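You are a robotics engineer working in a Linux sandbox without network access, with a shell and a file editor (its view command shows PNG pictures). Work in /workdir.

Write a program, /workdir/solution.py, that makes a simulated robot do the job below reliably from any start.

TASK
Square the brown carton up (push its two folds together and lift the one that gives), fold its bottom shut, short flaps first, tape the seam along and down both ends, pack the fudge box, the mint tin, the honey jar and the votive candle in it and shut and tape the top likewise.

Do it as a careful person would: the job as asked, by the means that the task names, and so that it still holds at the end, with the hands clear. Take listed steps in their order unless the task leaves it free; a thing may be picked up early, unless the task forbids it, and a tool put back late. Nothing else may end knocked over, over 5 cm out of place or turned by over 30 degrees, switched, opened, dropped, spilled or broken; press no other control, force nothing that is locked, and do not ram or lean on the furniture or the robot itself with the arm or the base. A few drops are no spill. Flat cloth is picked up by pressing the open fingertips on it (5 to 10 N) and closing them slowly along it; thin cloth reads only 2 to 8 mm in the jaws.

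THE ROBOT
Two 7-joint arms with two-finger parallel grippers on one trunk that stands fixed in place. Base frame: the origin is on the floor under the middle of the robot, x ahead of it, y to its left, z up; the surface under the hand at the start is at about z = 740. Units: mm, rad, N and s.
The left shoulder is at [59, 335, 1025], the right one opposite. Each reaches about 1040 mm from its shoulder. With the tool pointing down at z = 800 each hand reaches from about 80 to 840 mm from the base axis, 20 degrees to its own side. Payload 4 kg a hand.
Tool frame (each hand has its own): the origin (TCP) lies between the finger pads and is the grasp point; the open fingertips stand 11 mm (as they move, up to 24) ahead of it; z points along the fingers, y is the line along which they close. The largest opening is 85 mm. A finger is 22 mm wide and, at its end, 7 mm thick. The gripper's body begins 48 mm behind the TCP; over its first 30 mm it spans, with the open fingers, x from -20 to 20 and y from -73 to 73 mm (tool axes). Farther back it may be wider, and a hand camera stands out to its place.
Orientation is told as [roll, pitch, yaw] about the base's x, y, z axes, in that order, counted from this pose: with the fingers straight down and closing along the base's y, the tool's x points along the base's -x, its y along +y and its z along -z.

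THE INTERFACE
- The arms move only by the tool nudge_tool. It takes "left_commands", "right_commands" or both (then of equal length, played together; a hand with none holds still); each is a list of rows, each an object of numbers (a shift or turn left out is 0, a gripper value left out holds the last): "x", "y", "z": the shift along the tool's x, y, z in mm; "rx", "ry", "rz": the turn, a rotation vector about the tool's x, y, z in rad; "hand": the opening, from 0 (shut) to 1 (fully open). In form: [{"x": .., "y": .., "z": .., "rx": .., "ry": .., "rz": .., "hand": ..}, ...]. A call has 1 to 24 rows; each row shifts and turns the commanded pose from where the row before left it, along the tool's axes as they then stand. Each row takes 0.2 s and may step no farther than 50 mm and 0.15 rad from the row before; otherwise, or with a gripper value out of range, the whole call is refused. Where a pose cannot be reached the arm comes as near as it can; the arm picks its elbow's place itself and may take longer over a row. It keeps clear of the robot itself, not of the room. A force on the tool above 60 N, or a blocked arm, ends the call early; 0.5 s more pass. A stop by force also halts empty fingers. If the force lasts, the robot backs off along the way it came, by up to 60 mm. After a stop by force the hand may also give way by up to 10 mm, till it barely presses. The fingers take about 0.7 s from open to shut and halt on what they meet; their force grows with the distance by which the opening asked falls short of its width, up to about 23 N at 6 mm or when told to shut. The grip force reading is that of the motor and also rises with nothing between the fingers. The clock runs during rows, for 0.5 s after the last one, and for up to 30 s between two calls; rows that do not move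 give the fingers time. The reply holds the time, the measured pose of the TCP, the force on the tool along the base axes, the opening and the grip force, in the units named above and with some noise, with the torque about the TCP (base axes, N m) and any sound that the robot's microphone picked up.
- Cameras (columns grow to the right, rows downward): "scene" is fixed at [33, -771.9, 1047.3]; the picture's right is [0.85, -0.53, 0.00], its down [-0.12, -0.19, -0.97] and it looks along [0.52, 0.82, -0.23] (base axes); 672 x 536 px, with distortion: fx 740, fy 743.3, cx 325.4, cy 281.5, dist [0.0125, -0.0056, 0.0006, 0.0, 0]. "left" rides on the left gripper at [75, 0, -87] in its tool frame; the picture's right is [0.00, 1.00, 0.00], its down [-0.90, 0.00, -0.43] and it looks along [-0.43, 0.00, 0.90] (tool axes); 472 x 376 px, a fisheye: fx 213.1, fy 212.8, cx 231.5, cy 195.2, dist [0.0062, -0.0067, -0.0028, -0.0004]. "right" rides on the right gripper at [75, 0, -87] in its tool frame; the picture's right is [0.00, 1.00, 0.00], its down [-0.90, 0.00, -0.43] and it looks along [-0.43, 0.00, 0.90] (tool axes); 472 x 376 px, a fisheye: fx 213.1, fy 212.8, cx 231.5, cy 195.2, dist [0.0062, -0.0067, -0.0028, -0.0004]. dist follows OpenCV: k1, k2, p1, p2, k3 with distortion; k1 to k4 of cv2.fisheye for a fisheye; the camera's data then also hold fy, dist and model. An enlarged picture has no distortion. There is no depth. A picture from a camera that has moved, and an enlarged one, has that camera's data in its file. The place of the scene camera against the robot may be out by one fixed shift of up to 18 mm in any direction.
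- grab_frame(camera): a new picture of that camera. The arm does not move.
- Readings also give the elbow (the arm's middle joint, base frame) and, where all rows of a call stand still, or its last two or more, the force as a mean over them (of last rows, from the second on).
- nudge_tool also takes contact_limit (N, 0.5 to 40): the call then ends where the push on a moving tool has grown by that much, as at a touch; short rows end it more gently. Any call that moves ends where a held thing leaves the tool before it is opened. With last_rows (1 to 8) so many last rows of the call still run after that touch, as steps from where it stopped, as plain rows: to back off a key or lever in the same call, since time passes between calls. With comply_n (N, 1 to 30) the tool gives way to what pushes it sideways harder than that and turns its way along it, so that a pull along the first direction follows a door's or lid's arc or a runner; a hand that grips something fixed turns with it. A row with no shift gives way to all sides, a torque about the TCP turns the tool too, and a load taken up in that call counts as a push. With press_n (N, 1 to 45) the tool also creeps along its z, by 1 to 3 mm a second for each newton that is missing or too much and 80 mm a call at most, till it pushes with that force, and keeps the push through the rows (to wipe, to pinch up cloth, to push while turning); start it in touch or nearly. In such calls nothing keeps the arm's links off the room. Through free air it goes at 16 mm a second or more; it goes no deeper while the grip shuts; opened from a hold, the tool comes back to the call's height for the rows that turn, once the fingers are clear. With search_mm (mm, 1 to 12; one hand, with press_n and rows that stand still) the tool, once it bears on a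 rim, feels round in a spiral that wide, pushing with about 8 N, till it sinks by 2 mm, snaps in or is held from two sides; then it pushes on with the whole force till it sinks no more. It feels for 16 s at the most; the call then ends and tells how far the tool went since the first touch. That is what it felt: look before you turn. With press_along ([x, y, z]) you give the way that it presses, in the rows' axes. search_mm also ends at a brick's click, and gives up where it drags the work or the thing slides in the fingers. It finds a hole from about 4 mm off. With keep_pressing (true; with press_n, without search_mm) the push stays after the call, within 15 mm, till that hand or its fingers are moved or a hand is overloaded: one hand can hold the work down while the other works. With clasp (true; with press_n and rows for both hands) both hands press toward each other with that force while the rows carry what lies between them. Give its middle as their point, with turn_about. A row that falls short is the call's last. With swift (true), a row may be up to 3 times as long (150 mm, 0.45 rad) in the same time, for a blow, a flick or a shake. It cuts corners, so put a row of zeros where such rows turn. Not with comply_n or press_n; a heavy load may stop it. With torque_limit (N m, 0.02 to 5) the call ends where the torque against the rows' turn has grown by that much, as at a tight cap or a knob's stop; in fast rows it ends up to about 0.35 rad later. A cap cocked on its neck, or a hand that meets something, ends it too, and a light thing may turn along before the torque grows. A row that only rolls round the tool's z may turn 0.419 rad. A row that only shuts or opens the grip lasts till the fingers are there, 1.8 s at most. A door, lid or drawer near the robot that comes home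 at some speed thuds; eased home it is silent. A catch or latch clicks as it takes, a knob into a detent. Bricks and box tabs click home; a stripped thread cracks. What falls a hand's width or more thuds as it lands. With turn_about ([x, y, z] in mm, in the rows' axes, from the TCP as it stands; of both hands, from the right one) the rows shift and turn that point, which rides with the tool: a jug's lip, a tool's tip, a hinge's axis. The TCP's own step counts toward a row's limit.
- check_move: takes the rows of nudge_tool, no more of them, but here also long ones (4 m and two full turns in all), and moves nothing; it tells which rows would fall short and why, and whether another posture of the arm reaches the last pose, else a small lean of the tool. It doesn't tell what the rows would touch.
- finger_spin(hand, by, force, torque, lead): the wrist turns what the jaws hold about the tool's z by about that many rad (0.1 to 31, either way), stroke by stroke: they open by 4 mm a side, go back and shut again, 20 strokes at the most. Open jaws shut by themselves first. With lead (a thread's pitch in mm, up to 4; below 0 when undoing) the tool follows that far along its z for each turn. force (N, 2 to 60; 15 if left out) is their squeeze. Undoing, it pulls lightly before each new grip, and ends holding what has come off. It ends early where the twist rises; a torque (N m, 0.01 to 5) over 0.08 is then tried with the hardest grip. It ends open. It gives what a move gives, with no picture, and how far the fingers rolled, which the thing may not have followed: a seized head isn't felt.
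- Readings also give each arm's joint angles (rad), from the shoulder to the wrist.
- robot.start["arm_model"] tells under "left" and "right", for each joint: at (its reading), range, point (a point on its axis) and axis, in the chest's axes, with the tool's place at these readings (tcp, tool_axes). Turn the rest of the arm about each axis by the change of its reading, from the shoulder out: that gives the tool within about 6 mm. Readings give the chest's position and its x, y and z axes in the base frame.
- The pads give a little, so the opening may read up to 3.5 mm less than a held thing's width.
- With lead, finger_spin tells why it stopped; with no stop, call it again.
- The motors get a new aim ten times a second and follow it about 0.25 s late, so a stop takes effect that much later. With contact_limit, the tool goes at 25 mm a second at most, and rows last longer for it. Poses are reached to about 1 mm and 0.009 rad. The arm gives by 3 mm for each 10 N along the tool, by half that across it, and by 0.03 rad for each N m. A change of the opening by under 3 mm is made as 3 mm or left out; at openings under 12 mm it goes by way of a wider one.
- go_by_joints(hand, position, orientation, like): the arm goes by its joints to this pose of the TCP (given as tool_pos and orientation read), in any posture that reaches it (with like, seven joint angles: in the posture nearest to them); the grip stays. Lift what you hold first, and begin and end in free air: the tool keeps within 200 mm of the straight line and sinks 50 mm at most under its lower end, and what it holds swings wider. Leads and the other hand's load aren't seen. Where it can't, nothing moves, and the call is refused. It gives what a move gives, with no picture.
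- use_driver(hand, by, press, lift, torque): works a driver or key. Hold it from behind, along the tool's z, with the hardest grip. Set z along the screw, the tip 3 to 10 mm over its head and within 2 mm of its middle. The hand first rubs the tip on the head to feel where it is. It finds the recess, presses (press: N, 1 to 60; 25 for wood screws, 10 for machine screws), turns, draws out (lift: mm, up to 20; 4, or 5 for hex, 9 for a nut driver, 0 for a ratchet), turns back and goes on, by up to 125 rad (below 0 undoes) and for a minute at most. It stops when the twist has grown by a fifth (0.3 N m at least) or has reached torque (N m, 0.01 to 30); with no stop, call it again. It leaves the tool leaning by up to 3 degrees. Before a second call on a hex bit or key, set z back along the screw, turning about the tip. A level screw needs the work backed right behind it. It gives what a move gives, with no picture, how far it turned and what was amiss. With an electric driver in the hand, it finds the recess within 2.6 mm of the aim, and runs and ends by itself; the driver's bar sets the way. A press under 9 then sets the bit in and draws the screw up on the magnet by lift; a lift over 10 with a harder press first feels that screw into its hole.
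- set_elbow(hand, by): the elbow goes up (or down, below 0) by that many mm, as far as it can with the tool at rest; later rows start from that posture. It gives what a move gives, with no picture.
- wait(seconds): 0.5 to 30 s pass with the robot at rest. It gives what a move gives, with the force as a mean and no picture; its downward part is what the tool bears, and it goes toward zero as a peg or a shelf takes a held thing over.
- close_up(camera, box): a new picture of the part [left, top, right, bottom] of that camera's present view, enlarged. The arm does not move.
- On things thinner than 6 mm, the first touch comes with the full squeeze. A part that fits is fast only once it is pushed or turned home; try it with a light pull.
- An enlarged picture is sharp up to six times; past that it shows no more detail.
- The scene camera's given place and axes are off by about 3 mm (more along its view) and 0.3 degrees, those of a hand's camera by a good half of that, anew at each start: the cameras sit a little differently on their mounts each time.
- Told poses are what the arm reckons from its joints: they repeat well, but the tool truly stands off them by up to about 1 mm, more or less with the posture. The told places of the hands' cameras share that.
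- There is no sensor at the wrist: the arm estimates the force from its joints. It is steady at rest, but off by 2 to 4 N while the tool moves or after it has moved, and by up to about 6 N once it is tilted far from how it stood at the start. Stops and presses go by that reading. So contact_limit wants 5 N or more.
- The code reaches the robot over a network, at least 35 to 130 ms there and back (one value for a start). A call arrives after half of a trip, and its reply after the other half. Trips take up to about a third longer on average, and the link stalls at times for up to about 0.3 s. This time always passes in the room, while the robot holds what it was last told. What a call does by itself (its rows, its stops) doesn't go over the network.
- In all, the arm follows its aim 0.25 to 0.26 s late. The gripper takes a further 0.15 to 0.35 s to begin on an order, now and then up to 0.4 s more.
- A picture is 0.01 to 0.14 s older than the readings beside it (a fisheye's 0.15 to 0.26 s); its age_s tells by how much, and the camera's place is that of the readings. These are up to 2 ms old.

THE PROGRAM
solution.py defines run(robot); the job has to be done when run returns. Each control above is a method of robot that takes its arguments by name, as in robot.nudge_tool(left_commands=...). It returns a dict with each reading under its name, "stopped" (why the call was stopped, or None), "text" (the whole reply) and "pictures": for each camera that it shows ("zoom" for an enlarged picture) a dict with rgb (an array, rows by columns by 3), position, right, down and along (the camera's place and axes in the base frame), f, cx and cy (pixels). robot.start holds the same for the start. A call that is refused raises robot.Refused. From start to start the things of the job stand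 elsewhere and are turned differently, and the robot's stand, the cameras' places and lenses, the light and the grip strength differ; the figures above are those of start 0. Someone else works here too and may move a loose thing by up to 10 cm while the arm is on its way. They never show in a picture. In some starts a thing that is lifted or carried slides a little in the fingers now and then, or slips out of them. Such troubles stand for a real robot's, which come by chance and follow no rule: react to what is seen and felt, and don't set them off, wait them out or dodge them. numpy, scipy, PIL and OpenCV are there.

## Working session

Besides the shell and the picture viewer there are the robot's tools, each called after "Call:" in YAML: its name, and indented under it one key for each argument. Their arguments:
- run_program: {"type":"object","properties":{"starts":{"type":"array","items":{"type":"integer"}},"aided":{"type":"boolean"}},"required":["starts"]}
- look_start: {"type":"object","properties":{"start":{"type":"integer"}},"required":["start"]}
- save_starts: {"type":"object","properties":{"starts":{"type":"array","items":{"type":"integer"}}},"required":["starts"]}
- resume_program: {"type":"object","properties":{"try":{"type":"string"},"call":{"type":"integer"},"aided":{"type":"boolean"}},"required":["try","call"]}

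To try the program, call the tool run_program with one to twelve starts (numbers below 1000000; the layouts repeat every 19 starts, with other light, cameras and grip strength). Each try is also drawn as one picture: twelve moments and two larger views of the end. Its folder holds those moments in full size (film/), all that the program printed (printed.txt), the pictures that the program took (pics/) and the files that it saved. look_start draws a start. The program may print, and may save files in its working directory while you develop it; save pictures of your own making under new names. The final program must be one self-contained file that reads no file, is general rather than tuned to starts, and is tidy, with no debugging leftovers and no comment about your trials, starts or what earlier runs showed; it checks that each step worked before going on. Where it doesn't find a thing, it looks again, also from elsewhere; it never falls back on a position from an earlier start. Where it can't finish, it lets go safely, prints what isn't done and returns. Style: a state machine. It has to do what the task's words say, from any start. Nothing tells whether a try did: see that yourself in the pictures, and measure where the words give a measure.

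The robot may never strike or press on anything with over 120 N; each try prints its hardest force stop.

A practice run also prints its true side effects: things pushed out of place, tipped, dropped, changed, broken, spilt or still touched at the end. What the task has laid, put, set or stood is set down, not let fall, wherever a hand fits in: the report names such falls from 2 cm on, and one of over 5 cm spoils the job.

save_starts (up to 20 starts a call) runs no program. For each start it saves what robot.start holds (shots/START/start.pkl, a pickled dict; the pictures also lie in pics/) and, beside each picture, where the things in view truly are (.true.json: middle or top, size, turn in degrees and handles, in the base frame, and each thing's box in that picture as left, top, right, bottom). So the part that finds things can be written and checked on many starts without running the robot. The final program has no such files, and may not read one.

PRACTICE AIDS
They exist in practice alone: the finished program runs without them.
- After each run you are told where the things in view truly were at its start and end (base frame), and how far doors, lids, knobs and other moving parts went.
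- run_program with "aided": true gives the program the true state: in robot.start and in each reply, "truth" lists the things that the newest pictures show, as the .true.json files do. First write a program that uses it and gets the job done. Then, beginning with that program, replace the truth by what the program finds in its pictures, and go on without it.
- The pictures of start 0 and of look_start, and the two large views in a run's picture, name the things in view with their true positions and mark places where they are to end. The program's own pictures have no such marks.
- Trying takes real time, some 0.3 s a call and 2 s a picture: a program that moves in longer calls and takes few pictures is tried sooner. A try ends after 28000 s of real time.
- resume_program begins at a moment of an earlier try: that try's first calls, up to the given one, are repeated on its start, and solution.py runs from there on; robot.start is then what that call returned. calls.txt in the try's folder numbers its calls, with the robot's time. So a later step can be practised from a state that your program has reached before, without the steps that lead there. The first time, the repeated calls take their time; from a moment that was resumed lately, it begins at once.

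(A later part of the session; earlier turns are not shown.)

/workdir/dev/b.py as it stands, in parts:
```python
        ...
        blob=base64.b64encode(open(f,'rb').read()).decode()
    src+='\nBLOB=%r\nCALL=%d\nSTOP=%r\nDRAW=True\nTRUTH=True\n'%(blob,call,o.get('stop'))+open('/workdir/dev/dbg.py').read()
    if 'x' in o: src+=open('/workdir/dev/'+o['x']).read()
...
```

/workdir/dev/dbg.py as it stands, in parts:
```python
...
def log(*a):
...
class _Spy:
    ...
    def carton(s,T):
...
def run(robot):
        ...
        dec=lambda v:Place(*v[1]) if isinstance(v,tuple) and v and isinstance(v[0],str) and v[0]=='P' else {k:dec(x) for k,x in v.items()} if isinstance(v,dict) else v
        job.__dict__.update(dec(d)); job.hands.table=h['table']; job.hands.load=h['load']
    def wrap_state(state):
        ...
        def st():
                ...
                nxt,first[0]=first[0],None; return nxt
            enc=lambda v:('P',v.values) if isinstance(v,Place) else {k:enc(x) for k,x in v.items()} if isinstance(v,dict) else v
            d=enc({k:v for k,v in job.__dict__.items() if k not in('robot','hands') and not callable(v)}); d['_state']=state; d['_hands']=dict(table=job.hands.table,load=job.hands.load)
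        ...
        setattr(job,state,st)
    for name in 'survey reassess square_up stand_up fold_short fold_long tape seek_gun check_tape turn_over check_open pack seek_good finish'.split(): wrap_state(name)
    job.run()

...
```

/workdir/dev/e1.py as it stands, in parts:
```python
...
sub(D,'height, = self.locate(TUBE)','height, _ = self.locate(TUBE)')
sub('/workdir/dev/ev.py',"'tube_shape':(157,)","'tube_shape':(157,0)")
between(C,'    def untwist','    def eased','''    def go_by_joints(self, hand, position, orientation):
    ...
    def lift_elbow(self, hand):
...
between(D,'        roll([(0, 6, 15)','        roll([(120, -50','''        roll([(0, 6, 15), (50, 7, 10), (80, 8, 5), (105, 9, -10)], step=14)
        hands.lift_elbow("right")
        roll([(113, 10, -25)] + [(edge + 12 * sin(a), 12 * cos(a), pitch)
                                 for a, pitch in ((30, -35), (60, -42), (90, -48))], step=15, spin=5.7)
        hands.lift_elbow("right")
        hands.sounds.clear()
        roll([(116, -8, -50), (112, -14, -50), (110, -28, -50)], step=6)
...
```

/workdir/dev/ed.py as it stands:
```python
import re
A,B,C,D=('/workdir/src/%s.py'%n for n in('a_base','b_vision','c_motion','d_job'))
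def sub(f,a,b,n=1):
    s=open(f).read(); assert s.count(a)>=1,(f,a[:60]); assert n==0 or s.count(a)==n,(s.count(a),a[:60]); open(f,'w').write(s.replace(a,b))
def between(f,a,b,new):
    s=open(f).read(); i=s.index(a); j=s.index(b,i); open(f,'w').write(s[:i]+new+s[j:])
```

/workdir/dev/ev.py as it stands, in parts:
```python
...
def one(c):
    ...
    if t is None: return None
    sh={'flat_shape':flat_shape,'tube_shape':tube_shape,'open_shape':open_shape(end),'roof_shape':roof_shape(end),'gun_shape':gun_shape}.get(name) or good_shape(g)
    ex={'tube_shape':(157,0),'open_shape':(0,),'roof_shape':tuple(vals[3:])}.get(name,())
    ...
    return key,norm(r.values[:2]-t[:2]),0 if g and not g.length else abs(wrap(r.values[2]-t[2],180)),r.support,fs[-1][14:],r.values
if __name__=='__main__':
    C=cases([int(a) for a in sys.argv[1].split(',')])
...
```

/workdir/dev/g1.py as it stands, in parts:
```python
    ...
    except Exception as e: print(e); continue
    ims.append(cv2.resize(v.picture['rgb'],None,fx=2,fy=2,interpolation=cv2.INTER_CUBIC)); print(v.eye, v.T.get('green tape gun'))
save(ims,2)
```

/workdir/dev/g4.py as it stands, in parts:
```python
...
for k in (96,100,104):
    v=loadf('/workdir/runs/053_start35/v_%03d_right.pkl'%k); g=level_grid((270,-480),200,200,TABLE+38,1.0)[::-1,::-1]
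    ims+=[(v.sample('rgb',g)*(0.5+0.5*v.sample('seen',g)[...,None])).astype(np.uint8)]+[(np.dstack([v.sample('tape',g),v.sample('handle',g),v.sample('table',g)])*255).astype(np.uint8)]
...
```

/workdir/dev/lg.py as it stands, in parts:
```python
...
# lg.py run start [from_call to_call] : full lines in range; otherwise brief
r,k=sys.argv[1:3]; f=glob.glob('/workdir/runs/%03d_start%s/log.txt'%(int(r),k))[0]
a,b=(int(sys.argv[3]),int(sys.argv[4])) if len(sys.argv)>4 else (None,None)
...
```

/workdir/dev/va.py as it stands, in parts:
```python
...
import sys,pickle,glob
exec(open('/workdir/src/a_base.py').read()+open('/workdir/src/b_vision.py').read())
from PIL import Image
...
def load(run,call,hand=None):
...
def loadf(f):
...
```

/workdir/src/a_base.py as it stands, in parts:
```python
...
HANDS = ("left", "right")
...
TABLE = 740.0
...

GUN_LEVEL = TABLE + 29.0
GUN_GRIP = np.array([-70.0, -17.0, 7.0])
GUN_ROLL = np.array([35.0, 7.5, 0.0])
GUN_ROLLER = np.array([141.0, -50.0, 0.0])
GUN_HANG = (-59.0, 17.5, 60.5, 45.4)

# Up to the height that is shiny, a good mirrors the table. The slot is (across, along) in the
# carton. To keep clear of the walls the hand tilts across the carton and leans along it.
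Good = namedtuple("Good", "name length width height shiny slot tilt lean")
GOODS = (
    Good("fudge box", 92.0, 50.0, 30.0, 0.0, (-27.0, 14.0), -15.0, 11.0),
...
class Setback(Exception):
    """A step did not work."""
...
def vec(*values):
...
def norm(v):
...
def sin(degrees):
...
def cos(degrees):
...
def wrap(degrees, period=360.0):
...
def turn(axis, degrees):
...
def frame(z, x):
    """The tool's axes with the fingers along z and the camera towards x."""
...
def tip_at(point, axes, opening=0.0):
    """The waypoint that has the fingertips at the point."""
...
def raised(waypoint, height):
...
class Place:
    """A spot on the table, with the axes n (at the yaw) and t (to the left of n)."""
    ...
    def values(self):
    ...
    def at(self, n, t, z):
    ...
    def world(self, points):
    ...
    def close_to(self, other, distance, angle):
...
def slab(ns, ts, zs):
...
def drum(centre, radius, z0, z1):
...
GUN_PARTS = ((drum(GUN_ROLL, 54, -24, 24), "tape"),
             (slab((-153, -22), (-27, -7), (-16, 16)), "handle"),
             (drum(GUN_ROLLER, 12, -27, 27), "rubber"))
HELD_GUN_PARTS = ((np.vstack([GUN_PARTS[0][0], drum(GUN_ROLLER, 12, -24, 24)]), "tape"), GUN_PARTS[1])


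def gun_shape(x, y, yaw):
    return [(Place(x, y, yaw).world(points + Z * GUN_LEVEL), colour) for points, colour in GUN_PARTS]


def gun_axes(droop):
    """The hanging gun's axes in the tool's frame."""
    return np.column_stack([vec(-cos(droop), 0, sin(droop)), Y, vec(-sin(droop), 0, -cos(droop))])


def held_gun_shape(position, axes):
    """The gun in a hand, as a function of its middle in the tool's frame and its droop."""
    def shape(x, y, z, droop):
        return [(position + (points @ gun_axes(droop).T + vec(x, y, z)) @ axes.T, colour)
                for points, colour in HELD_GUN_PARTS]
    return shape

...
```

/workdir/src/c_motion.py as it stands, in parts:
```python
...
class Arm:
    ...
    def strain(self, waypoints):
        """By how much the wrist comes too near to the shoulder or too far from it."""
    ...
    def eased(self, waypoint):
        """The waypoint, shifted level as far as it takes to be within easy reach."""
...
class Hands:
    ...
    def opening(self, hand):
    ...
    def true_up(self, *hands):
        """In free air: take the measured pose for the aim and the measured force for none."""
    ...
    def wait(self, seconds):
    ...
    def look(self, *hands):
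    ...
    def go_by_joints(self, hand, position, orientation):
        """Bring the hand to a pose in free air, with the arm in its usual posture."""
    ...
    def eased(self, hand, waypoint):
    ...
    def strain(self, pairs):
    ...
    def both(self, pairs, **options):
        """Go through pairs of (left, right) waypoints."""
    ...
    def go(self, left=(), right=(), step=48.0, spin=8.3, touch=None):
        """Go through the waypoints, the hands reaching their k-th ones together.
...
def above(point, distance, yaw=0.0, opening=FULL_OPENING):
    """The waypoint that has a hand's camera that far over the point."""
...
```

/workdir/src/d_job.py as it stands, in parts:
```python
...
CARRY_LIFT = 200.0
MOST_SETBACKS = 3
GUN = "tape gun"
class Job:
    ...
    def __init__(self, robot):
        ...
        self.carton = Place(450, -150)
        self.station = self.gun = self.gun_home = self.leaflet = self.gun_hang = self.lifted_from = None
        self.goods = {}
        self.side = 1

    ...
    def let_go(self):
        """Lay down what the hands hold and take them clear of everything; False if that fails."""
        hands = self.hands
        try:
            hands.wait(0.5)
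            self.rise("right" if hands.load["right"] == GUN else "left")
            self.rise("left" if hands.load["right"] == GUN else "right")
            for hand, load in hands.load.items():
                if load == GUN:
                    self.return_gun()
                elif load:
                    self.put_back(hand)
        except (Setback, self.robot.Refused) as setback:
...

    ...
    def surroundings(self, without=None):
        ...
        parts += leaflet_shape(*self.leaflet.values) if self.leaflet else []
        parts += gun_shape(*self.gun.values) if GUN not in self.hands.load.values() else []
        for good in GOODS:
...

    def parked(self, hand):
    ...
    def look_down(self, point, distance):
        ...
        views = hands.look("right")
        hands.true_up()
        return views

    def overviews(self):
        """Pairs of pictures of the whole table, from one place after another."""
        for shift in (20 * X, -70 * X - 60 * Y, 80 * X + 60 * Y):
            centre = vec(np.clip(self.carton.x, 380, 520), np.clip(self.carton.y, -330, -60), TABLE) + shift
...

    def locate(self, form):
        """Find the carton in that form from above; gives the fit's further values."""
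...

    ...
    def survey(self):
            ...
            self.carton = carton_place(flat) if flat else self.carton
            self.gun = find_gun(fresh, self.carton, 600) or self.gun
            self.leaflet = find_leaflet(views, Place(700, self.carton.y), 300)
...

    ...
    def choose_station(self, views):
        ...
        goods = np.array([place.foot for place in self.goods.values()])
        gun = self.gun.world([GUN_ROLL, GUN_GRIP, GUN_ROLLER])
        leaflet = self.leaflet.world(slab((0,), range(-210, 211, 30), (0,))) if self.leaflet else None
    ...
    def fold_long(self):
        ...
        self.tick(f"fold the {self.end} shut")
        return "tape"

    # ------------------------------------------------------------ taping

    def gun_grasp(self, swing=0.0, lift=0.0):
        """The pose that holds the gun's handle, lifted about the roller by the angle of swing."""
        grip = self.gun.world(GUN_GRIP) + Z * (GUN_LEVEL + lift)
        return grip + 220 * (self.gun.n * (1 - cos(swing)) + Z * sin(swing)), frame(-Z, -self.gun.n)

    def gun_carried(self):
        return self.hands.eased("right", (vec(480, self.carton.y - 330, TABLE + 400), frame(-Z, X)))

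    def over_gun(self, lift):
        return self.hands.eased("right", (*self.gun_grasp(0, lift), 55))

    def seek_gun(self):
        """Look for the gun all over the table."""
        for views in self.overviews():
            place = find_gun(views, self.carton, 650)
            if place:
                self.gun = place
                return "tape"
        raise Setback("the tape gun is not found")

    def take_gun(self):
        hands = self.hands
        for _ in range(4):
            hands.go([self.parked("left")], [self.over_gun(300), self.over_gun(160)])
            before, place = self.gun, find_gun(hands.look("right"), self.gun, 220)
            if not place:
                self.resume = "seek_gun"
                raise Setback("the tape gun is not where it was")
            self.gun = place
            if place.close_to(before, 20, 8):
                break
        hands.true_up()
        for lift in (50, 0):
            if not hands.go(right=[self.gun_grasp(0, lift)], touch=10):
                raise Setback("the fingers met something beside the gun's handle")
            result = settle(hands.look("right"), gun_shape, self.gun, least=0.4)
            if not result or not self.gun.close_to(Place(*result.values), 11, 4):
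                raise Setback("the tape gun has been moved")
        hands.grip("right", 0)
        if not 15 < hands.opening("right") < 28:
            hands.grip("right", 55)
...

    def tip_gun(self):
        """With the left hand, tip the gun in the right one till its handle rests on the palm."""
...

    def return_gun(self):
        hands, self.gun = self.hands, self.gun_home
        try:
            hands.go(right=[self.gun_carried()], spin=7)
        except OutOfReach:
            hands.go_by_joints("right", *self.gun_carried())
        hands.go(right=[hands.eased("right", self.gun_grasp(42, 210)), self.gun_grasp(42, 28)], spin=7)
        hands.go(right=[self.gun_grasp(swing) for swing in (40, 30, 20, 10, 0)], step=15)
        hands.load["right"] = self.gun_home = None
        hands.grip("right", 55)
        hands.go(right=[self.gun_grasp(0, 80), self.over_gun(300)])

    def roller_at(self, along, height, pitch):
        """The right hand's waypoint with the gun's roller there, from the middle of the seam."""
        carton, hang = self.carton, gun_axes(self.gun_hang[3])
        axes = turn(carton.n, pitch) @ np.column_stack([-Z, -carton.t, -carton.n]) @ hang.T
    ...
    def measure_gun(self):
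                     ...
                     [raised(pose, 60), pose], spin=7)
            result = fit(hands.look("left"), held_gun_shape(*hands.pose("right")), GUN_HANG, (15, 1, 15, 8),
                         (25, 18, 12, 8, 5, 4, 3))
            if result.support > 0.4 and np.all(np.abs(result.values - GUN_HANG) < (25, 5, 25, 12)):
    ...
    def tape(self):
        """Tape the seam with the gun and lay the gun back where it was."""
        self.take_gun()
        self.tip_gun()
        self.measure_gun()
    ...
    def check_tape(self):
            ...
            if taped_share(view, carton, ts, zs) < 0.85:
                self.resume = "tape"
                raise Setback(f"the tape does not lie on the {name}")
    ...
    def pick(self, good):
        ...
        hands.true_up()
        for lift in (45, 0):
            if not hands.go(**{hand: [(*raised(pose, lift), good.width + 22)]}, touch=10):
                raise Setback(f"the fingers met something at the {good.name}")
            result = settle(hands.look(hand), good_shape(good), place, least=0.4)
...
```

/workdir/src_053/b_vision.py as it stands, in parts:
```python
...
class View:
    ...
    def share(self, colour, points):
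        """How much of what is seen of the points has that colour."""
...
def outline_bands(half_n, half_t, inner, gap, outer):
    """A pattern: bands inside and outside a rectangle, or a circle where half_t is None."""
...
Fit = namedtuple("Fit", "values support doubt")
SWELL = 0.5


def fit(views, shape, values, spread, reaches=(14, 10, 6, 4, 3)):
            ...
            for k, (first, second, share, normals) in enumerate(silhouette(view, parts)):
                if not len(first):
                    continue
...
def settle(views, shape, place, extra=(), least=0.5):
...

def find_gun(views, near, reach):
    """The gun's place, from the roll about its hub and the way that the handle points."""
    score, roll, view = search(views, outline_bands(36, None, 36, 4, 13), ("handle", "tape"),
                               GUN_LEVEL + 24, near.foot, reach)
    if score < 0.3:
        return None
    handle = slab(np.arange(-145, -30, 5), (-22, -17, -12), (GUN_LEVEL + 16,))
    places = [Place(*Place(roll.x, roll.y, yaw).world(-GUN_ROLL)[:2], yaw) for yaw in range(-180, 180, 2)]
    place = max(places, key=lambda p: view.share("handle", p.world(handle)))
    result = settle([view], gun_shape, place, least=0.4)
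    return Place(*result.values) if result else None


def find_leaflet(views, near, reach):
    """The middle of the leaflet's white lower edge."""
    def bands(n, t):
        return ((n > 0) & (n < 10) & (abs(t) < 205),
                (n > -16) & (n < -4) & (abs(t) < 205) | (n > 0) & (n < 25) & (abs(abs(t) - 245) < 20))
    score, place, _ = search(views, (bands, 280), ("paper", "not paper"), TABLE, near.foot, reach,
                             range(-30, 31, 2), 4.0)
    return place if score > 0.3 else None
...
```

View /workdir/pics/m.png

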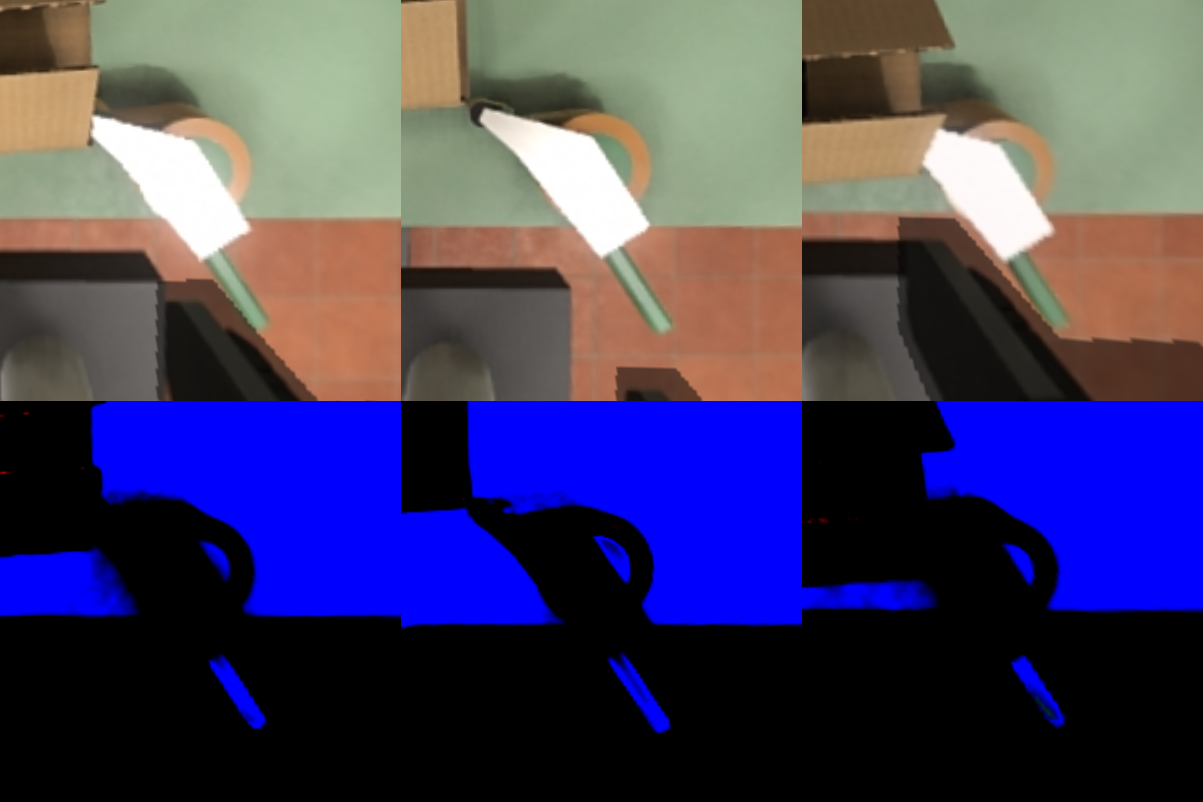

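```bash
cd /workdir/dev; cat > e2.py <<'EOF'
from ed import *
sub(A,'GUN_LEVEL = TABLE + 29.0\nGUN_GRIP = np.array([-70.0, -17.0, 7.0])\n','GUN_GRIP = np.array([-70.0, -17.0, 0.0])\nGUN_TAIL = np.array([-130.0, -17.0, 0.0])\n')
sub(A,'GUN_HANG = (-59.0, 17.5, 60.5, 45.4)\n','''GUN_HANG = (-59.0, 17.5, 60.5, 45.4)

# How the gun can rest: its turn about its length, its nose's rise and its middle's height.
GUN_RESTS = {"flat": (0, 0, 29.0), "flipped": (180, 4, 27.0),
             "on its roller": (90, 7, 46.0), "on its roll": (-90, 21, 48.0)}
''')
between(A,'HELD_GUN_PARTS =','def gun_axes','''HELD_GUN_PARTS = ((np.vstack([GUN_PARTS[0][0], drum(GUN_ROLLER, 12, -24, 24)]), "tape"), GUN_PARTS[1])
GUN_PLATE = np.array([(n, t, z) for n, t in ((-40, 21), (66, 21), (148, -47), (140, -57), (-40, -35))
                      for z in (-29, -25)], float)


def rested(points, rest):
    """Points of the gun in the frame of the place where it rests in that way."""
    roll, rise, height = GUN_RESTS[rest]
    return points @ (turn(Y, -rise) @ turn(X, roll)).T + Z * (TABLE + height)


def gun_shape(rest):
    """The resting gun. Its plate is a mirror, of no colour, and only hides other parts."""
    parts = GUN_PARTS if rest == "flat" else (*GUN_PARTS, (GUN_PLATE, None))
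    return lambda x, y, yaw: [(Place(x, y, yaw).world(rested(points, rest)), colour) for points, colour in parts]


''')
sub(B,'if not len(first):','if not (len(first) and parts[k][1]):')
between(B,'def find_gun','def find_leaflet','''def find_gun(views, near, reach):
    """The gun's place and the way it rests, from its handle and the roll beside that."""
    score, handle, view = search(views, outline_bands(55, 9, 9, 12, 12), ("handle", "not handle"),
                                 TABLE + 38, near.foot, reach, range(-90, 90, 6), 4.0)
    if score < 0.4:
        return None
    roll = np.vstack([drum(GUN_ROLL, 45, -24, 24), drum(GUN_ROLL, 54, -12, 12)])
    roll = roll[(roll[:, 1] > 24) | (roll[:, 2] > 0)]
    best, found = 0.25, None
    for rest, yaw in product(GUN_RESTS, (handle.yaw, handle.yaw + 180)):
        middle = Place(handle.x, handle.y, yaw).world(-rested((GUN_GRIP + GUN_TAIL) / 2 + 8 * X, rest))
        result = fit([view], gun_shape(rest), (*middle[:2], yaw), (30, 30, 15), WIDE_REACHES)
        place, tape = Place(*result.values[:2], wrap(result.values[2])), rested(roll, rest)
        score = result.support * view.share("tape", place.world(tape[tape[:, 2] > tape[:, 2].max() - 22]))
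        if score > best:
            best, found = score, (place, rest)
    return found


''')
sub(B,'SWELL = 0.5\n','SWELL = 0.5\nWIDE_REACHES = (25, 18, 12, 8, 5, 4, 3)\n')
sub(D,'''GUN_HANG, (15, 1, 15, 8),
                         (25, 18, 12, 8, 5, 4, 3))''','''GUN_HANG, (15, 1, 15, 8),
                         WIDE_REACHES)''')
EOF
python3 e2.py; cat > g3.py <<'EOF'
from va import *
import os,time
from multiprocessing import Pool
src=open('/workdir/src/b_vision.py').read(); src=src[src.index('def find_gun('):src.index('def find_leaflet')]
exec(src.replace('        if score > best','        ALL.append((round(score,2),round(result.support,2),rest,place))\n        if score > best').replace('    if score < 0.4','    BAR.append(score)\n    if score < 0.4'))
ALL=[];BAR=[]
def one(a):
    f,g=a; v=loadf(f); ALL.clear(); BAR.clear()
    c=np.array(g['centre']); r=find_gun([v],Place(450,-200),600); o=sorted(ALL,key=lambda a:-a[0])
    return f[14:-4],g['tilt'],v.eye[2]-740,norm(v.eye[:2]-c[:2]),BAR[0],bool(r),[(a,s,b,round(norm(w.foot[:2]-c[:2])),round(wrap(w.yaw-g['yaw']))) for a,s,b,w in o[:2]]
G=lambda f:(pickle.load(open(f,'rb'))[-1] or {}).get('green tape gun')
if __name__=='__main__':
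    fs=[]
    for d in sorted(sum((glob.glob('/workdir/runs/%s_*'%r) for r in sys.argv[1].split(',')),[])):
        L=open(d+'/log.txt').read().split('\n'); prev=None
        for i,l in enumerate(L[:-1]):
            m=re.match(r' #(\d+) pic right',l)
            if m and 'gun_shape' in L[i+1] and 'held' not in L[i+1] and int(m.group(1))>10:
                f=d+'/v_%03d_right.pkl'%int(m.group(1))
                if prev is None: fs.append((d+'/v_004_right.pkl',G(f)))
                if prev is None or int(m.group(1))-prev>10: fs.append((f,G(f)))
                prev=int(m.group(1))
    for s,ks in((25,(74,81,85,89)),(35,(89,96,100,104))):
        f='/workdir/runs/053_start%d/v_%%03d_right.pkl'%s; fs+=[(f%k,G(f%ks[0])) for k in ks]
    for r in Pool(os.cpu_count()).map(one,[a for a in fs if a[1]]):
        if r[1] or not r[5] or r[6][0][0]-r[6][1][0]<0.35 or r[6][0][3]>7 or r[4]<0.9: print('%s t%d h%.0f d%.0f s%.2f %s %s'%r)
    print(len(fs))
EOF
OMP_NUM_THREADS=1 python3 g3.py 052,053
```

```text
052_start12/v_004_right t0 h471 d238 s0.99 True [(0.68, 0.8, 'flat', 4, 0), (0.39, 0.46, 'flipped', 6, 19)]
052_start12/v_069_right t0 h283 d145 s0.98 True [(0.6, 0.67, 'flat', 3, 1), (0.26, 0.52, 'on its roller', 22, 1)]
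052_start12/v_361_right t0 h283 d185 s0.60 False [(0.04, 0.21, 'flat', 90, -19), (0.02, 0.1, 'on its roll', 83, 12)]
052_start13/v_004_right t0 h471 d230 s0.99 True [(0.67, 0.75, 'flat', 5, -1), (0.39, 0.44, 'flipped', 4, 18)]
052_start14/v_004_right t0 h471 d357 s0.94 True [(0.67, 0.76, 'flat', 3, -1), (0.5, 0.5, 'flipped', 5, 20)]
052_start17/v_004_right t0 h472 d233 s1.00 True [(0.64, 0.77, 'flat', 5, 0), (0.39, 0.47, 'flipped', 7, 18)]
052_start18/v_004_right t0 h471 d252 s0.96 True [(0.71, 0.78, 'flat', 4, 0), (0.42, 0.47, 'flipped', 5, 19)]
052_start2/v_004_right t0 h470 d290 s0.99 True [(0.65, 0.78, 'flat', 7, 0), (0.41, 0.48, 'flipped', 10, 19)]
052_start3/v_004_right t0 h471 d322 s0.99 True [(0.78, 0.87, 'flat', 6, -1), (0.53, 0.54, 'flipped', 6, 19)]
052_start4/v_004_right t0 h470 d243 s1.00 True [(0.65, 0.81, 'flat', 5, -1), (0.47, 0.52, 'flipped', 9, 18)]
052_start7/v_004_right t0 h470 d431 s0.85 True [(0.59, 0.66, 'flat', 5, 0), (0.38, 0.45, 'flipped', 6, 20)]
052_start9/v_004_right t0 h470 d311 s0.99 True [(0.59, 0.68, 'flat', 5, -1), (0.41, 0.47, 'flipped', 8, 19)]
053_start19/v_004_right t0 h470 d289 s1.00 True [(0.69, 0.76, 'flat', 3, -1), (0.41, 0.43, 'flipped', 4, 18)]
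053_start19/v_254_right t0 h282 d151 s0.99 True [(0.61, 0.66, 'flat', 3, 1), (0.29, 0.55, 'on its roller', 19, 0)]
053_start20/v_004_right t0 h471 d335 s0.96 True [(0.7, 0.77, 'flat', 5, -1), (0.45, 0.47, 'flipped', 7, 19)]
053_start24/v_004_right t0 h472 d266 s0.98 True [(0.69, 0.8, 'flat', 8, 0), (0.46, 0.48, 'flipped', 11, 19)]
053_start25/v_004_right t0 h471 d301 s0.99 True [(0.7, 0.78, 'flat', 3, 0), (0.4, 0.43, 'flipped', 6, 20)]
053_start26/v_004_right t0 h471 d428 s0.87 True [(0.6, 0.67, 'flat', 3, 0), (0.37, 0.45, 'flipped', 5, 20)]
053_start26/v_280_right t0 h284 d149 s0.99 True [(0.62, 0.67, 'flat', 4, 1), (0.28, 0.54, 'on its roller', 18, -1)]
053_start27/v_004_right t0 h471 d299 s0.99 True [(0.67, 0.76, 'flat', 7, 0), (0.41, 0.45, 'flipped', 9, 20)]
053_start29/v_004_right t0 h472 d244 s1.00 True [(0.74, 0.84, 'flat', 2, 0), (0.43, 0.44, 'flipped', 5, 19)]
053_start32/v_004_right t0 h472 d231 s0.99 True [(0.67, 0.76, 'flat', 3, 0), (0.45, 0.5, 'flipped', 6, 19)]
053_start33/v_004_right t0 h469 d358 s0.95 True [(0.71, 0.81, 'flat', 3, 0), (0.51, 0.52, 'flipped', 5, 20)]
053_start34/v_004_right t0 h472 d278 s0.92 True [(0.67, 0.8, 'flat', 3, 0), (0.37, 0.43, 'flipped', 4, 19)]
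053_start34/v_069_right t0 h283 d142 s0.99 True [(0.62, 0.67, 'flat', 4, 1), (0.28, 0.53, 'on its roller', 19, 0)]
053_start35/v_004_right t0 h470 d252 s1.00 True [(0.73, 0.83, 'flat', 5, 0), (0.43, 0.45, 'flipped', 8, 20)]
053_start25/v_074_right t90 h283 d145 s1.00 True [(0.35, 0.55, 'on its roll', 6, -4), (0.18, 0.85, 'on its roller', 0, 0)]
053_start25/v_081_right t90 h471 d374 s0.74 True [(0.51, 0.55, 'on its roller', 5, -1), (0.34, 0.38, 'flipped', 19, -6)]
053_start25/v_085_right t90 h471 d322 s0.88 True [(0.55, 0.61, 'on its roller', 2, -1), (0.42, 0.45, 'flipped', 18, -4)]
053_start25/v_089_right t90 h471 d441 s0.74 False [(0.23, 0.3, 'flipped', 24, -9), (0.2, 0.38, 'on its roller', 26, 10)]
053_start35/v_089_right t174 h284 d121 s0.56 True [(0.27, 0.43, 'flipped', 11, -2), (0.0, 0.24, 'flat', 52, 3)]
053_start35/v_096_right t174 h469 d285 s0.40 False []
053_start35/v_100_right t174 h469 d184 s0.42 False [(0.01, 0.11, 'on its roller', 641, -9), (0.0, 0.12, 'flat', 656, -9)]
053_start35/v_104_right t174 h470 d368 s0.37 False []
66
```

```bash
cd /workdir/dev; cat > e3.py <<'EOF'
from ed import *
between(B,'def find_gun','def find_leaflet','''def gun_likeness(view, place, rest):
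    """How well the colours on top of the handle and of the roll agree with a gun that rests so."""
    roll = np.vstack([drum(GUN_ROLL, 45, -24, 24), drum(GUN_ROLL, 54, -12, 12)])
    roll = place.world(rested(roll[(roll[:, 1] > 24) | (roll[:, 2] > 0)], rest))
    roll = roll[roll[:, 2] > roll[:, 2].max() - 22]
    handle = place.world(rested(slab(range(-145, -50, 5), (-21, -13), (-4, 4)), rest))
    return view.share("handle", handle) * view.share("not handle", roll) * min(1, 5 * view.share("tape", roll))


def find_gun(views, near, reach):
    """The gun's place and the way it rests, or None; the search is for its handle."""
    score, handle, view = search(views, outline_bands(55, 9, 9, 12, 12), ("handle", "not handle"),
                                 TABLE + 38, near.foot, reach, range(-90, 90, 6), 4.0)
    if score < 0.4:
        return None
    best, found = 0.2, None
    for rest, yaw in product(GUN_RESTS, (handle.yaw, handle.yaw + 180)):
        middle = Place(handle.x, handle.y, yaw).world(-rested(vec(-92, -17, 0), rest))
        result = fit([view], gun_shape(rest), (*middle[:2], yaw), (30, 30, 15), WIDE_REACHES)
        place = Place(*result.values[:2], wrap(result.values[2]))
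        score = result.support * gun_likeness(view, place, rest)
        if score > best:
            best, found = score, (place, rest)
    return found


''')
EOF
python3 e3.py; sed -i 's/r\[6\]\[0\]\[0\]-r\[6\]\[1\]\[0\]<0.35/r[6][0][0]-r[6][1][0]<0.25/' g3.py; OMP_NUM_THREADS=1 python3 g3.py 052,053
```

```text
052_start12/v_361_right t0 h283 d185 s0.60 False [(0.14, 0.21, 'flat', 90, -19), (0.06, 0.1, 'on its roll', 83, 12)]
052_start3/v_319_right t0 h283 d143 s0.98 True [(0.66, 0.66, 'flat', 4, 1), (0.42, 0.53, 'on its roller', 18, 0)]
052_start7/v_004_right t0 h470 d431 s0.85 True [(0.66, 0.66, 'flat', 5, 0), (0.41, 0.45, 'flipped', 6, 20)]
053_start19/v_058_right t0 h283 d144 s1.00 True [(0.66, 0.66, 'flat', 3, 1), (0.43, 0.53, 'on its roller', 20, 0)]
053_start19/v_254_right t0 h282 d151 s0.99 True [(0.66, 0.66, 'flat', 3, 1), (0.42, 0.55, 'on its roller', 19, 0)]
053_start20/v_267_right t0 h283 d145 s0.98 True [(0.67, 0.67, 'flat', 2, 1), (0.43, 0.54, 'on its roller', 20, 0)]
053_start24/v_004_right t0 h472 d266 s0.98 True [(0.78, 0.8, 'flat', 8, 0), (0.38, 0.48, 'flipped', 11, 19)]
053_start26/v_004_right t0 h471 d428 s0.87 True [(0.67, 0.67, 'flat', 3, 0), (0.41, 0.45, 'flipped', 5, 20)]
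053_start26/v_069_right t0 h284 d144 s0.99 True [(0.66, 0.66, 'flat', 4, 1), (0.43, 0.53, 'on its roller', 18, 0)]
053_start33/v_271_right t0 h282 d152 s0.99 True [(0.68, 0.68, 'flat', 2, 1), (0.44, 0.56, 'on its roller', 19, -1)]
053_start25/v_074_right t90 h283 d145 s1.00 True [(0.78, 0.85, 'on its roller', 0, 0), (0.54, 0.55, 'on its roll', 6, -4)]
053_start25/v_081_right t90 h471 d374 s0.74 True [(0.46, 0.55, 'on its roller', 5, -1), (0.34, 0.38, 'flipped', 19, -6)]
053_start25/v_085_right t90 h471 d322 s0.88 True [(0.59, 0.61, 'on its roller', 2, -1), (0.44, 0.45, 'flipped', 18, -4)]
053_start25/v_089_right t90 h471 d441 s0.74 True [(0.31, 0.38, 'on its roller', 26, 10), (0.25, 0.3, 'flipped', 24, -9)]
053_start35/v_089_right t174 h284 d121 s0.56 True [(0.3, 0.43, 'flipped', 11, -2), (0.0, 0.24, 'flat', 52, 3)]
053_start35/v_096_right t174 h469 d285 s0.40 False []
053_start35/v_100_right t174 h469 d184 s0.42 False [(0.0, 0.12, 'flat', 656, -9), (0.0, 0.1, 'flat', 467, -164)]
053_start35/v_104_right t174 h470 d368 s0.37 False []
66
```

```bash
cd /workdir/dev; cat > e4.py <<'EOF'
from ed import *
sub(A,'GUN_GRIP = np.array([-70.0, -17.0, 0.0])\nGUN_TAIL = np.array([-130.0, -17.0, 0.0])\n','''# Where the gun's handle is held, and how steeply the gun then hangs.
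Hold = namedtuple("Hold", "point droop")
MIDDLE_HOLD, END_HOLD = Hold(np.array([-70.0, -17.0, 0.0]), 42.0), Hold(np.array([-130.0, -17.0, 0.0]), 62.0)
''')
sub(D,'MOST_SETBACKS = 3','MOST_SETBACKS = 4')
sub(D,'''        self.station = self.gun = self.gun_home = self.leaflet = self.gun_hang = self.lifted_from = None
''','''        self.station = self.leaflet = self.lifted_from = None
        self.gun = self.gun_rest = self.gun_home = self.gun_hold = self.gun_hang = None
''')
sub(D,'gun_shape(*self.gun.values) if','gun_shape(self.gun_rest)(*self.gun.values) if')
between(D,'        for shift in (20 * X, -70 * X - 60 * Y','    def locate','''        hands = self.hands
        middle = vec(np.clip(self.carton.x, 380, 520), np.clip(self.carton.y, -330, -60), TABLE)
        for x, y in ((20, 0), (-70, -60), (80, 60), (-120, -330), (100, -300)):
            hands.both([[hands.eased(hand, above(middle + vec(x, y + offset, 0), 470))
                         for hand, offset in zip(HANDS, (380, -40))]])
            yield hands.look(*HANDS)

''')
sub(D,'self.gun = find_gun(fresh, self.carton, 600) or self.gun','self.gun, self.gun_rest = find_gun(fresh, self.carton, 600) or (self.gun, self.gun_rest)')
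sub(D,'[GUN_ROLL, GUN_GRIP, GUN_ROLLER]','[GUN_ROLL, MIDDLE_HOLD.point, GUN_ROLLER]')
sub(D,'''shut")
        return "tape"''','''shut")
        return "spot_gun"''')
between(D,'    def gun_grasp','    def tip_gun','''    def gun_grasp(self, swing=0.0, lift=0.0):
        """The pose that holds the gun's handle, lifted about the roller by the angle of swing."""
        gun, point = self.gun, self.gun_hold.point
        n, t, z = rested(point, self.gun_rest)
        grip = gun.at(n, t, max(z + 7, TABLE + 30) + lift)
        return grip + (150 - point[0]) * (gun.n * (1 - cos(swing)) + Z * sin(swing)), frame(-Z, -gun.n)

    def gun_carried(self):
        return self.hands.eased("right", (vec(480, self.carton.y - 330, TABLE + 400), frame(-Z, X)))

    def over_gun(self, lift, across=0.0):
        position, axes = self.gun_grasp(0, lift)
        return self.hands.eased("right", (position + across * self.gun.t, axes, 55))

    def seek_gun(self):
        """Look for the gun all over the table."""
        for views in self.overviews():
            found = find_gun(views, self.carton, 650)
            if found:
                self.gun, self.gun_rest = found
                return "spot_gun"
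        raise Setback("the tape gun is not found")

    def spot_gun(self):
        """Bring the right hand over the gun till that is seen where it is expected."""
        hands, self.gun_hold, self.resume = self.hands, MIDDLE_HOLD, "seek_gun"
        for lift, across in ((160, 0), (250, -100), (250, 100), (160, 0)):
            hands.go([self.parked("left")], [self.over_gun(300), self.over_gun(lift, across)])
            before, found = self.gun, find_gun(hands.look("right"), self.gun, 260)
            self.gun, self.gun_rest = found or (self.gun, self.gun_rest)
            if found and self.gun.close_to(before, 20, 8):
                if self.gun_rest == "flat":
                    return "tape"
                self.resume = "flip_gun" if self.gun_rest == "flipped" else "topple_gun"
                raise Setback(f"the tape gun lies {self.gun_rest}")
        raise Setback("the tape gun is not where it was")

    def topple_gun(self):
        """Push the gun that stands on its edge over onto its plate."""
        hands, self.resume = self.hands, "spot_gun"

        def finger(across, height):
            n, t, _ = rested(GUN_ROLL + across * Z, self.gun_rest)
            return tip_at(self.gun.at(n, t, TABLE + height), frame(-Z, -self.gun.n))
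        hands.go(right=[hands.eased("right", finger(55, 280)), finger(55, 150)])
        self.feel_down("right", finger(55, 88), "beside the tape gun")
        hands.go(right=[finger(-30, 88)], step=10)
        hands.go(right=[hands.eased("right", finger(-30, 280))])
        return "spot_gun"

    def flip_gun(self):
        """Let the gun hang by its handle's end, swing it past plumb and lay it on its other face."""
        hands, self.gun_hold, self.resume = self.hands, END_HOLD, "spot_gun"
        poses = [(self.gun_grasp()[0], turn(self.gun.t, lean) @ frame(-Z, self.gun.n), 55)
                 for lean in (0, -15, 15, -30, 30)]
        pose = min(poses, key=lambda p: hands.arms["right"].strain([p]))
        hands.go(right=[hands.eased("right", raised(pose, 280)), raised(pose, 70)])
        self.feel_down("right", pose, "beside the gun's handle")
        self.shut_on_gun()
        hands.go(right=[hands.eased("right", raised(pose[:2], 360))], step=20)
        position, axes = self.gun_carried()
        hands.go(right=[(position, axes), hands.eased("right", (position, turn(Y, -70) @ axes))], spin=7)
        hands.wait(2)
        self.return_gun()
        return "spot_gun"

    def feel_down(self, hand, waypoint, where):
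        self.hands.true_up()
        if not self.hands.go(**{hand: [waypoint]}, touch=10):
            raise Setback(f"the fingers met something {where}")

    def shut_on_gun(self):
        hands = self.hands
        hands.grip("right", 0)
        if not 15 < hands.opening("right") < 28:
            hands.grip("right", 55)
            raise Setback("the fingers did not shut on the gun's handle")
        hands.load["right"], self.gun_home = GUN, self.gun_home or self.gun

    def take_gun(self):
        hands = self.hands
        hands.go(right=[self.over_gun(160)])
        for lift in (50, 0):
            self.feel_down("right", self.gun_grasp(0, lift), "beside the gun's handle")
            result = settle(hands.look("right"), gun_shape("flat"), self.gun, least=0.4)
            if not result or not self.gun.close_to(Place(*result.values), 11, 4):
                raise Setback("the tape gun has been moved")
        self.shut_on_gun()
        hands.go(right=[self.gun_grasp(0, 150)], step=15)
        hands.go(right=[hands.eased("right", self.gun_grasp(0, 360))])

''')
between(D,'    def return_gun','    def roller_at','''    def return_gun(self):
        """Stand the hanging gun on its roller where it came from, and lay its handle down."""
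        hands, droop = self.hands, self.gun_hold.droop
        self.gun, self.gun_rest = self.gun_home, "flat"
        try:
            hands.go(right=[self.gun_carried()], spin=7)
        except OutOfReach:
            hands.go_by_joints("right", *self.gun_carried())
        hands.go(right=[hands.eased("right", self.gun_grasp(droop, 420 - 5 * droop)), self.gun_grasp(droop, 28)], spin=7)
        hands.go(right=[self.gun_grasp(swing) for swing in np.arange(droop - 2, -1, -10)], step=15)
        hands.load["right"] = None
        hands.grip("right", 55)
        hands.go(right=[self.gun_grasp(0, 80), self.over_gun(300)])

''')
sub(D,'''        self.take_gun()
''','''        self.resume = "spot_gun"
        self.take_gun()
''')
sub(D,'''        self.return_gun()
        return "check_tape"''','''        self.return_gun()
        self.gun_home = None
        return "check_tape"''')
sub(D,'''                self.resume = "tape"''','''                self.resume = "spot_gun"''')
sub(D,'''        hands.lift_elbow("right")
        hands.sounds.clear()''','''        hands.sounds.clear()''')
sub(D,'''        hands.true_up()
        for lift in (45, 0):
            if not hands.go(**{hand: [(*raised(pose, lift), good.width + 22)]}, touch=10):
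                raise Setback(f"the fingers met something at the {good.name}")
''','''        for lift in (45, 0):
            self.feel_down(hand, (*raised(pose, lift), good.width + 22), "at the " + good.name)
''')
f='/workdir/dev/dbg.py'
sub(f,'tape seek_gun check_tape','tape seek_gun spot_gun topple_gun flip_gun check_tape')
sub(f,"job.__dict__.update(dec(d));","job.__dict__.update(dec(d)); job.gun_rest=job.gun_rest or 'flat'; job.gun_hold=Hold(*job.gun_hold) if job.gun_hold else None; first[0]='spot_gun' if first[0]=='tape' else first[0];")
sub(f,"enc=lambda v:('P',v.values) if isinstance(v,Place) else","enc=lambda v:('P',v.values) if isinstance(v,Place) else tuple(v) if isinstance(v,Hold) else")
sub('/workdir/dev/ev.py',"'gun_shape':gun_shape}","'gun_shape':gun_shape('flat')}")
EOF
python3 e4.py; cd ..; python3 dev/b.py from=53:35:86 stop=turn_over:bottom
```

```text
resume ['053_start35', 'ck_086_tape.pkl'] 86
```

Call:
resume_program:
  try: "053_start35"
  call: 86
  aided: true

```text
start 35: the program ran to its end; ended at 319 s after 82 calls; force stops 0; side effects: none; picture: runs/055_start35/film.png
truly, at the start (base frame, mm): brown carton middle [445.0, -203.0, 742.0], turned -88.0 degrees; fudge box middle [530.0, 53.0, 755.0], turned -156.0 degrees; brown carton inside top [401.0, -205.0, 818.0], turned -88.0 degrees; mint tin middle [419.0, 113.0, 752.0], turned 61.0 degrees; honey jar middle [504.0, 241.0, 761.0], turned -96.0 degrees; votive candle middle [416.0, -24.0, 759.0], turned 36.0 degrees; brown carton back top flap middle [540.0, -349.0, 751.0], turned to 0.0 degrees (shut 90.0, open 0.0); brown carton right top flap middle [537.0, -385.0, 744.0], turned to -0.0 degrees (shut 90.0, open 0.0); brown carton back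 wall middle [451.0, -353.0, 751.0], turned to 178.0 degrees (shut 90.0, open 0.0); brown carton right wall middle [452.0, -388.0, 744.0], turned to 2.0 degrees (shut 90.0, open 0.0); leaflet middle [706.0, -240.0, 873.0], turned -90.0 degrees; green tape gun middle [464.0, -574.0, 769.0], turned -1.0 degrees; brown carton right bottom flap middle [367.0, -391.0, 744.0], turned to -0.0 degrees (shut 90.0, open 0.0); brown carton back bottom flap middle [362.0, -356.0, 751.0], turned to 0.0 degrees (shut 90.0, open 0.0); brown carton front top flap middle [534.0, -200.0, 742.0], turned to 0.0 degrees (shut 90.0, open 0.0); brown carton left top flap middle [529.0, -165.0, 748.0], turned to 0.0 degrees (shut 90.0, open 0.0)
truly, at the end (base frame, mm): brown carton middle [356.0, -230.0, 866.0], turned -85.0 degrees; fudge box middle [530.0, 53.0, 755.0], turned -156.0 degrees; brown carton inside top [433.0, -224.0, 911.0], turned -85.0 degrees; mint tin middle [419.0, 113.0, 752.0], turned 61.0 degrees; honey jar middle [504.0, 241.0, 761.0], turned -96.0 degrees; votive candle middle [416.0, -24.0, 759.0], turned 36.0 degrees; brown carton right wall middle [442.0, -339.0, 866.0], turned to 87.4 degrees (shut 90.0, open 0.0); brown carton right bottom flap middle [440.0, -301.0, 912.0], turned to 92.4 degrees (shut 90.0, open 0.0); brown carton left wall middle [424.0, -116.0, 866.0], turned to 87.4 degrees (shut 90.0, open 0.0); brown carton left bottom flap middle [425.0, -154.0, 912.0], turned to 91.3 degrees (shut 90.0, open 0.0); brown carton right top flap middle [442.0, -339.0, 782.0], turned to -0.0 degrees (shut 90.0, open 0.0); brown carton front bottom flap middle [394.0, -227.0, 917.0], turned to 90.3 degrees (shut 90.0, open 0.0); brown carton left top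 flap middle [424.0, -116.0, 782.0], turned to 0.0 degrees (shut 90.0, open 0.0); brown carton back bottom flap middle [472.0, -227.0, 917.0], turned to 90.4 degrees (shut 90.0, open 0.0); green tape gun middle [604.0, -597.0, 769.0], turned 110.0 degrees; brown carton back wall middle [510.0, -224.0, 866.0], turned to 92.6 degrees (shut 90.0, open 0.0)
truly, parts that move: brown carton back top flap turns from 90 (shut) to 0 (open) degrees: 0 at the start, 0 to 1.5 on the way, 1.3 at the end; brown carton right top flap turns from 90 (shut) to 0 (open) degrees: -0 at the start, -0 to -0 on the way, -0 at the end; brown carton back wall turns from 90 (shut) to 0 (open) degrees: 178 at the start, 45 to 178 on the way, 92.6 at the end; brown carton right wall turns from 90 (shut) to 0 (open) degrees: 2 at the start, 2 to 135 on the way, 87.4 at the end; brown carton right bottom flap turns from 90 (shut) to 0 (open) degrees: -0 at the start, -0 to 153.5 on the way, 92.4 at the end; brown carton back bottom flap turns from 90 (shut) to 0 (open) degrees: 0 at the start, 0 to 90.4 on the way, 90.4 at the end; brown carton front top flap turns from 90 (shut) to 0 (open) degrees: 0 at the start, 0 to 1.9 on the way, 0.9 at the end; brown carton left top flap turns from 90 (shut) to 0 (open) degrees: 0 at the start, 0 to 0 on the way, 0 at the end
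spot_gun (bottom): the tape gun lies flipped
tape (bottom): the tape gun slipped out of the right hand
Not done: turn the carton over, pack the fudge box, pack the mint tin, pack the honey jar, pack the votive candle, fold the top shut, tape the top
```

```bash
cd /workdir; python3 dev/lg.py 55 35 86 135 | grep -v '   fit' | cut -c1-170
```

```text
 #87 t158 spot_gun:1272  L F[-1 0 2] e[-0 0 0] g85 R F[1 -2 0] e[1 1 0] g56 C(432 -226 866) y4 t90 bb=49 fb=51 lb=91 rb=92 rw=87
 #89 pic right C(432 -226 866) y4 t90 bb=49 fb=51 lb=91 rb=92 rw=87
 #90 t162 spot_gun:1272  L F[-0 0 2] e[-0 0 0] g85 R F[1 0 -1] e[-0 -0 0] g56 C(432 -226 866) y4 t90 bb=49 fb=51 lb=91 rb=92 rw=87
 #92 pic right C(432 -226 866) y4 t90 bb=49 fb=51 lb=91 rb=92 rw=87
 #93 t166 spot_gun:1272  L F[-0 -0 2] e[0 0 0] g85 R F[1 -1 -1] e[-0 0 -0] g56 C(432 -226 866) y4 t90 bb=49 fb=51 lb=91 rb=92 rw=87
 #95 pic right C(432 -226 866) y4 t90 bb=49 fb=51 lb=91 rb=92 rw=87
SETBACK Setback('the tape gun lies flipped')
 #97 t170 rise:916  L F[-0 -0 2] e[0 0 0] g85 C(432 -226 866) y4 t90 bb=49 fb=51 lb=91 rb=92 rw=87
 #98 t171 rise:916  R F[1 -1 -2] e[-0 0 0] g56 C(432 -226 866) y4 t90 bb=49 fb=51 lb=91 rb=92 rw=87
STATE flip_gun bottom call 98 carton [ 434.6 -224.7    4.3] station [ 430. -230.    0.]
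 #99 t176 flip_gun:1301  R F[1 -0 -2] e[0 0 0] g56 C(432 -226 866) y4 t90 bb=49 fb=51 lb=91 rb=92 rw=87
 #100 t177 flip_gun:1301  R F[1 -0 -4] e[0 1 0] g56 C(432 -226 866) y4 t90 bb=49 fb=51 lb=91 rb=92 rw=87
 #101 t181 feel_down:1313  R F[1 1 1] e[1 -0 0] g56 C(432 -226 866) y4 t90 bb=49 fb=51 lb=91 rb=92 rw=87
    MOVED green tape gun [ 268. -482.  767.] [ 269. -485.  767.] yaw 34.0 tilt 174
 #102 t183 shut_on_gun:1318  R F[1 2 2] e[0 -0 0] g22 C(432 -226 866) y4 t90 bb=49 fb=51 lb=91 rb=92 rw=87
    HELD green tape gun [ -0.5  16.3 145.5] tilt 118
 #104 t188 flip_gun:1304  R F[0 0 -1] e[0 -1 0] g22 C(432 -226 866) y4 t90 bb=49 fb=51 lb=91 rb=92 rw=87
    HELD green tape gun [-79.5  19.1 118.1] tilt 120
 #105 t192 flip_gun:1306  R F[4 1 -5] e[0 1 -2] g22 C(432 -226 866) y4 t90 bb=49 fb=51 lb=91 rb=92 rw=87
    HELD green tape gun [-71.2  16.5 125.4] tilt 55
 #107 t198 return_gun:1354  R F[-1 -1 -1] e[0 -0 0] g22 C(432 -226 866) y4 t90 bb=49 fb=51 lb=91 rb=92 rw=87
    HELD green tape gun [-59.8  15.9 132.1] tilt 61
 #108 t203 return_gun:1357  R F[-1 -1 0] e[0 1 -1] g22 C(432 -226 866) y4 t90 bb=49 fb=51 lb=91 rb=92 rw=87
 #109 t205 return_gun:1357  R F[1 -1 1] e[0 1 -2] g22 C(432 -226 866) y4 t90 bb=49 fb=51 lb=91 rb=92 rw=87
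    HELD green tape gun [-125.8   16.    33.3] tilt 5
 #110 t210 return_gun:1358  R F[1 -1 3] e[-0 0 -1] g22 C(432 -226 866) y4 t90 bb=49 fb=51 lb=91 rb=92 rw=87
    HELD green tape gun [-126.4   15.7    8.1] tilt 6
 #111 t211 return_gun:1358  R F[-2 1 18] e[-0 -0 4] g22 C(432 -226 866) y4 t90 bb=49 fb=51 lb=91 rb=92 rw=87
    LAID green tape gun None [ 460. -574.  769.] yaw 1.0 tilt 0
 #112 t214 return_gun:1360  R F[1 -1 4] e[-0 -1 5] g56 C(432 -226 866) y4 t90 bb=49 fb=51 lb=91 rb=92 rw=87
 #114 t216 return_gun:1361  R F[-0 -0 3] e[-0 0 -1] g56 C(432 -226 866) y4 t90 bb=49 fb=51 lb=91 rb=92 rw=87
STATE spot_gun bottom call 114 carton [ 434.6 -224.7    4.3] station [ 430. -230.    0.]
 #115 t218 spot_gun:1272  L F[0 1 -0] e[-0 -0 -1] g85 R F[-1 -0 3] e[-0 0 -2] g56 C(432 -226 866) y4 t90 bb=49 fb=51 lb=91 rb=92 rw=87
 #117 pic right C(432 -226 866) y4 t90 bb=49 fb=51 lb=91 rb=92 rw=87
STATE tape bottom call 117 carton [ 434.6 -224.7    4.3] station [ 430. -230.    0.]
 #118 t220 take_gun:1326  R F[0 -1 2] e[-0 -0 -1] g56 C(432 -226 866) y4 t90 bb=49 fb=51 lb=91 rb=92 rw=87
 #119 t226 feel_down:1313  R F[-0 -1 1] e[-1 0 -0] g56 C(432 -226 866) y4 t90 fb=51 lb=91 rb=92 rw=87
 #121 pic right C(432 -226 866) y4 t90 fb=51 lb=91 rb=92 rw=87
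 #122 t229 feel_down:1313  R F[-1 1 -1] e[-1 1 0] g56 C(432 -226 866) y4 t90 fb=51 lb=91 rb=92 rw=87
 #124 pic right C(432 -226 866) y4 t90 fb=51 lb=91 rb=92 rw=87
 #125 t232 shut_on_gun:1318  R F[-1 0 -1] e[-1 0 0] g22 C(432 -226 866) y4 t90 fb=51 lb=91 rb=92 rw=87
    HELD green tape gun [-59.1  16.   62.1] tilt 46
 #127 t236 take_gun:1333  R F[2 0 -3] e[-0 -0 0] g22 C(432 -226 866) y4 t90 bb=49 fb=51 lb=91 rb=92 rw=87
 #128 t237 take_gun:1334  R F[-0 1 -4] e[-0 0 0] g22 C(432 -226 866) y4 t90 bb=49 fb=51 lb=91 rb=92 rw=87
 #129 t240 tip_gun:1343  R F[-0 1 -4] e[0 0 -0] g22 C(432 -226 866) y4 t90 bb=49 fb=51 lb=91 rb=92 rw=87
 #130 t244 tip_gun:1344  L F[-0 -1 0] e[-1 -0 0] g0 C(432 -226 866) y4 t90 bb=49 fb=51 lb=91 rb=92 rw=87
 #131 t247 tip_gun:1345  L F[-2 1 5] e[0 0 3] g0 C(432 -226 866) y4 t90 bb=49 fb=51 lb=91 rb=92 rw=87
 #132 t248 tip_gun:1346  L F[-2 -1 1] e[-1 -0 0] g0 C(432 -226 866) y4 t90 bb=49 fb=51 lb=91 rb=92 rw=87
 #133 t251 tip_gun:1347  R F[1 -0 -4] e[-0 -0 0] g22 C(432 -226 866) y4 t90 bb=49 fb=51 lb=91 rb=92 rw=87
    HELD green tape gun [-61.9  17.6  67.4] tilt 91
 #134 t253 measure_gun:1377  L F[-1 -1 0] e[-0 0 -0] g85 R F[1 3 -7] e[-0 1 -0] g22 C(432 -226 866) y4 t90 bb=49 fb=51 lb=91 rb=92 rw=87
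```

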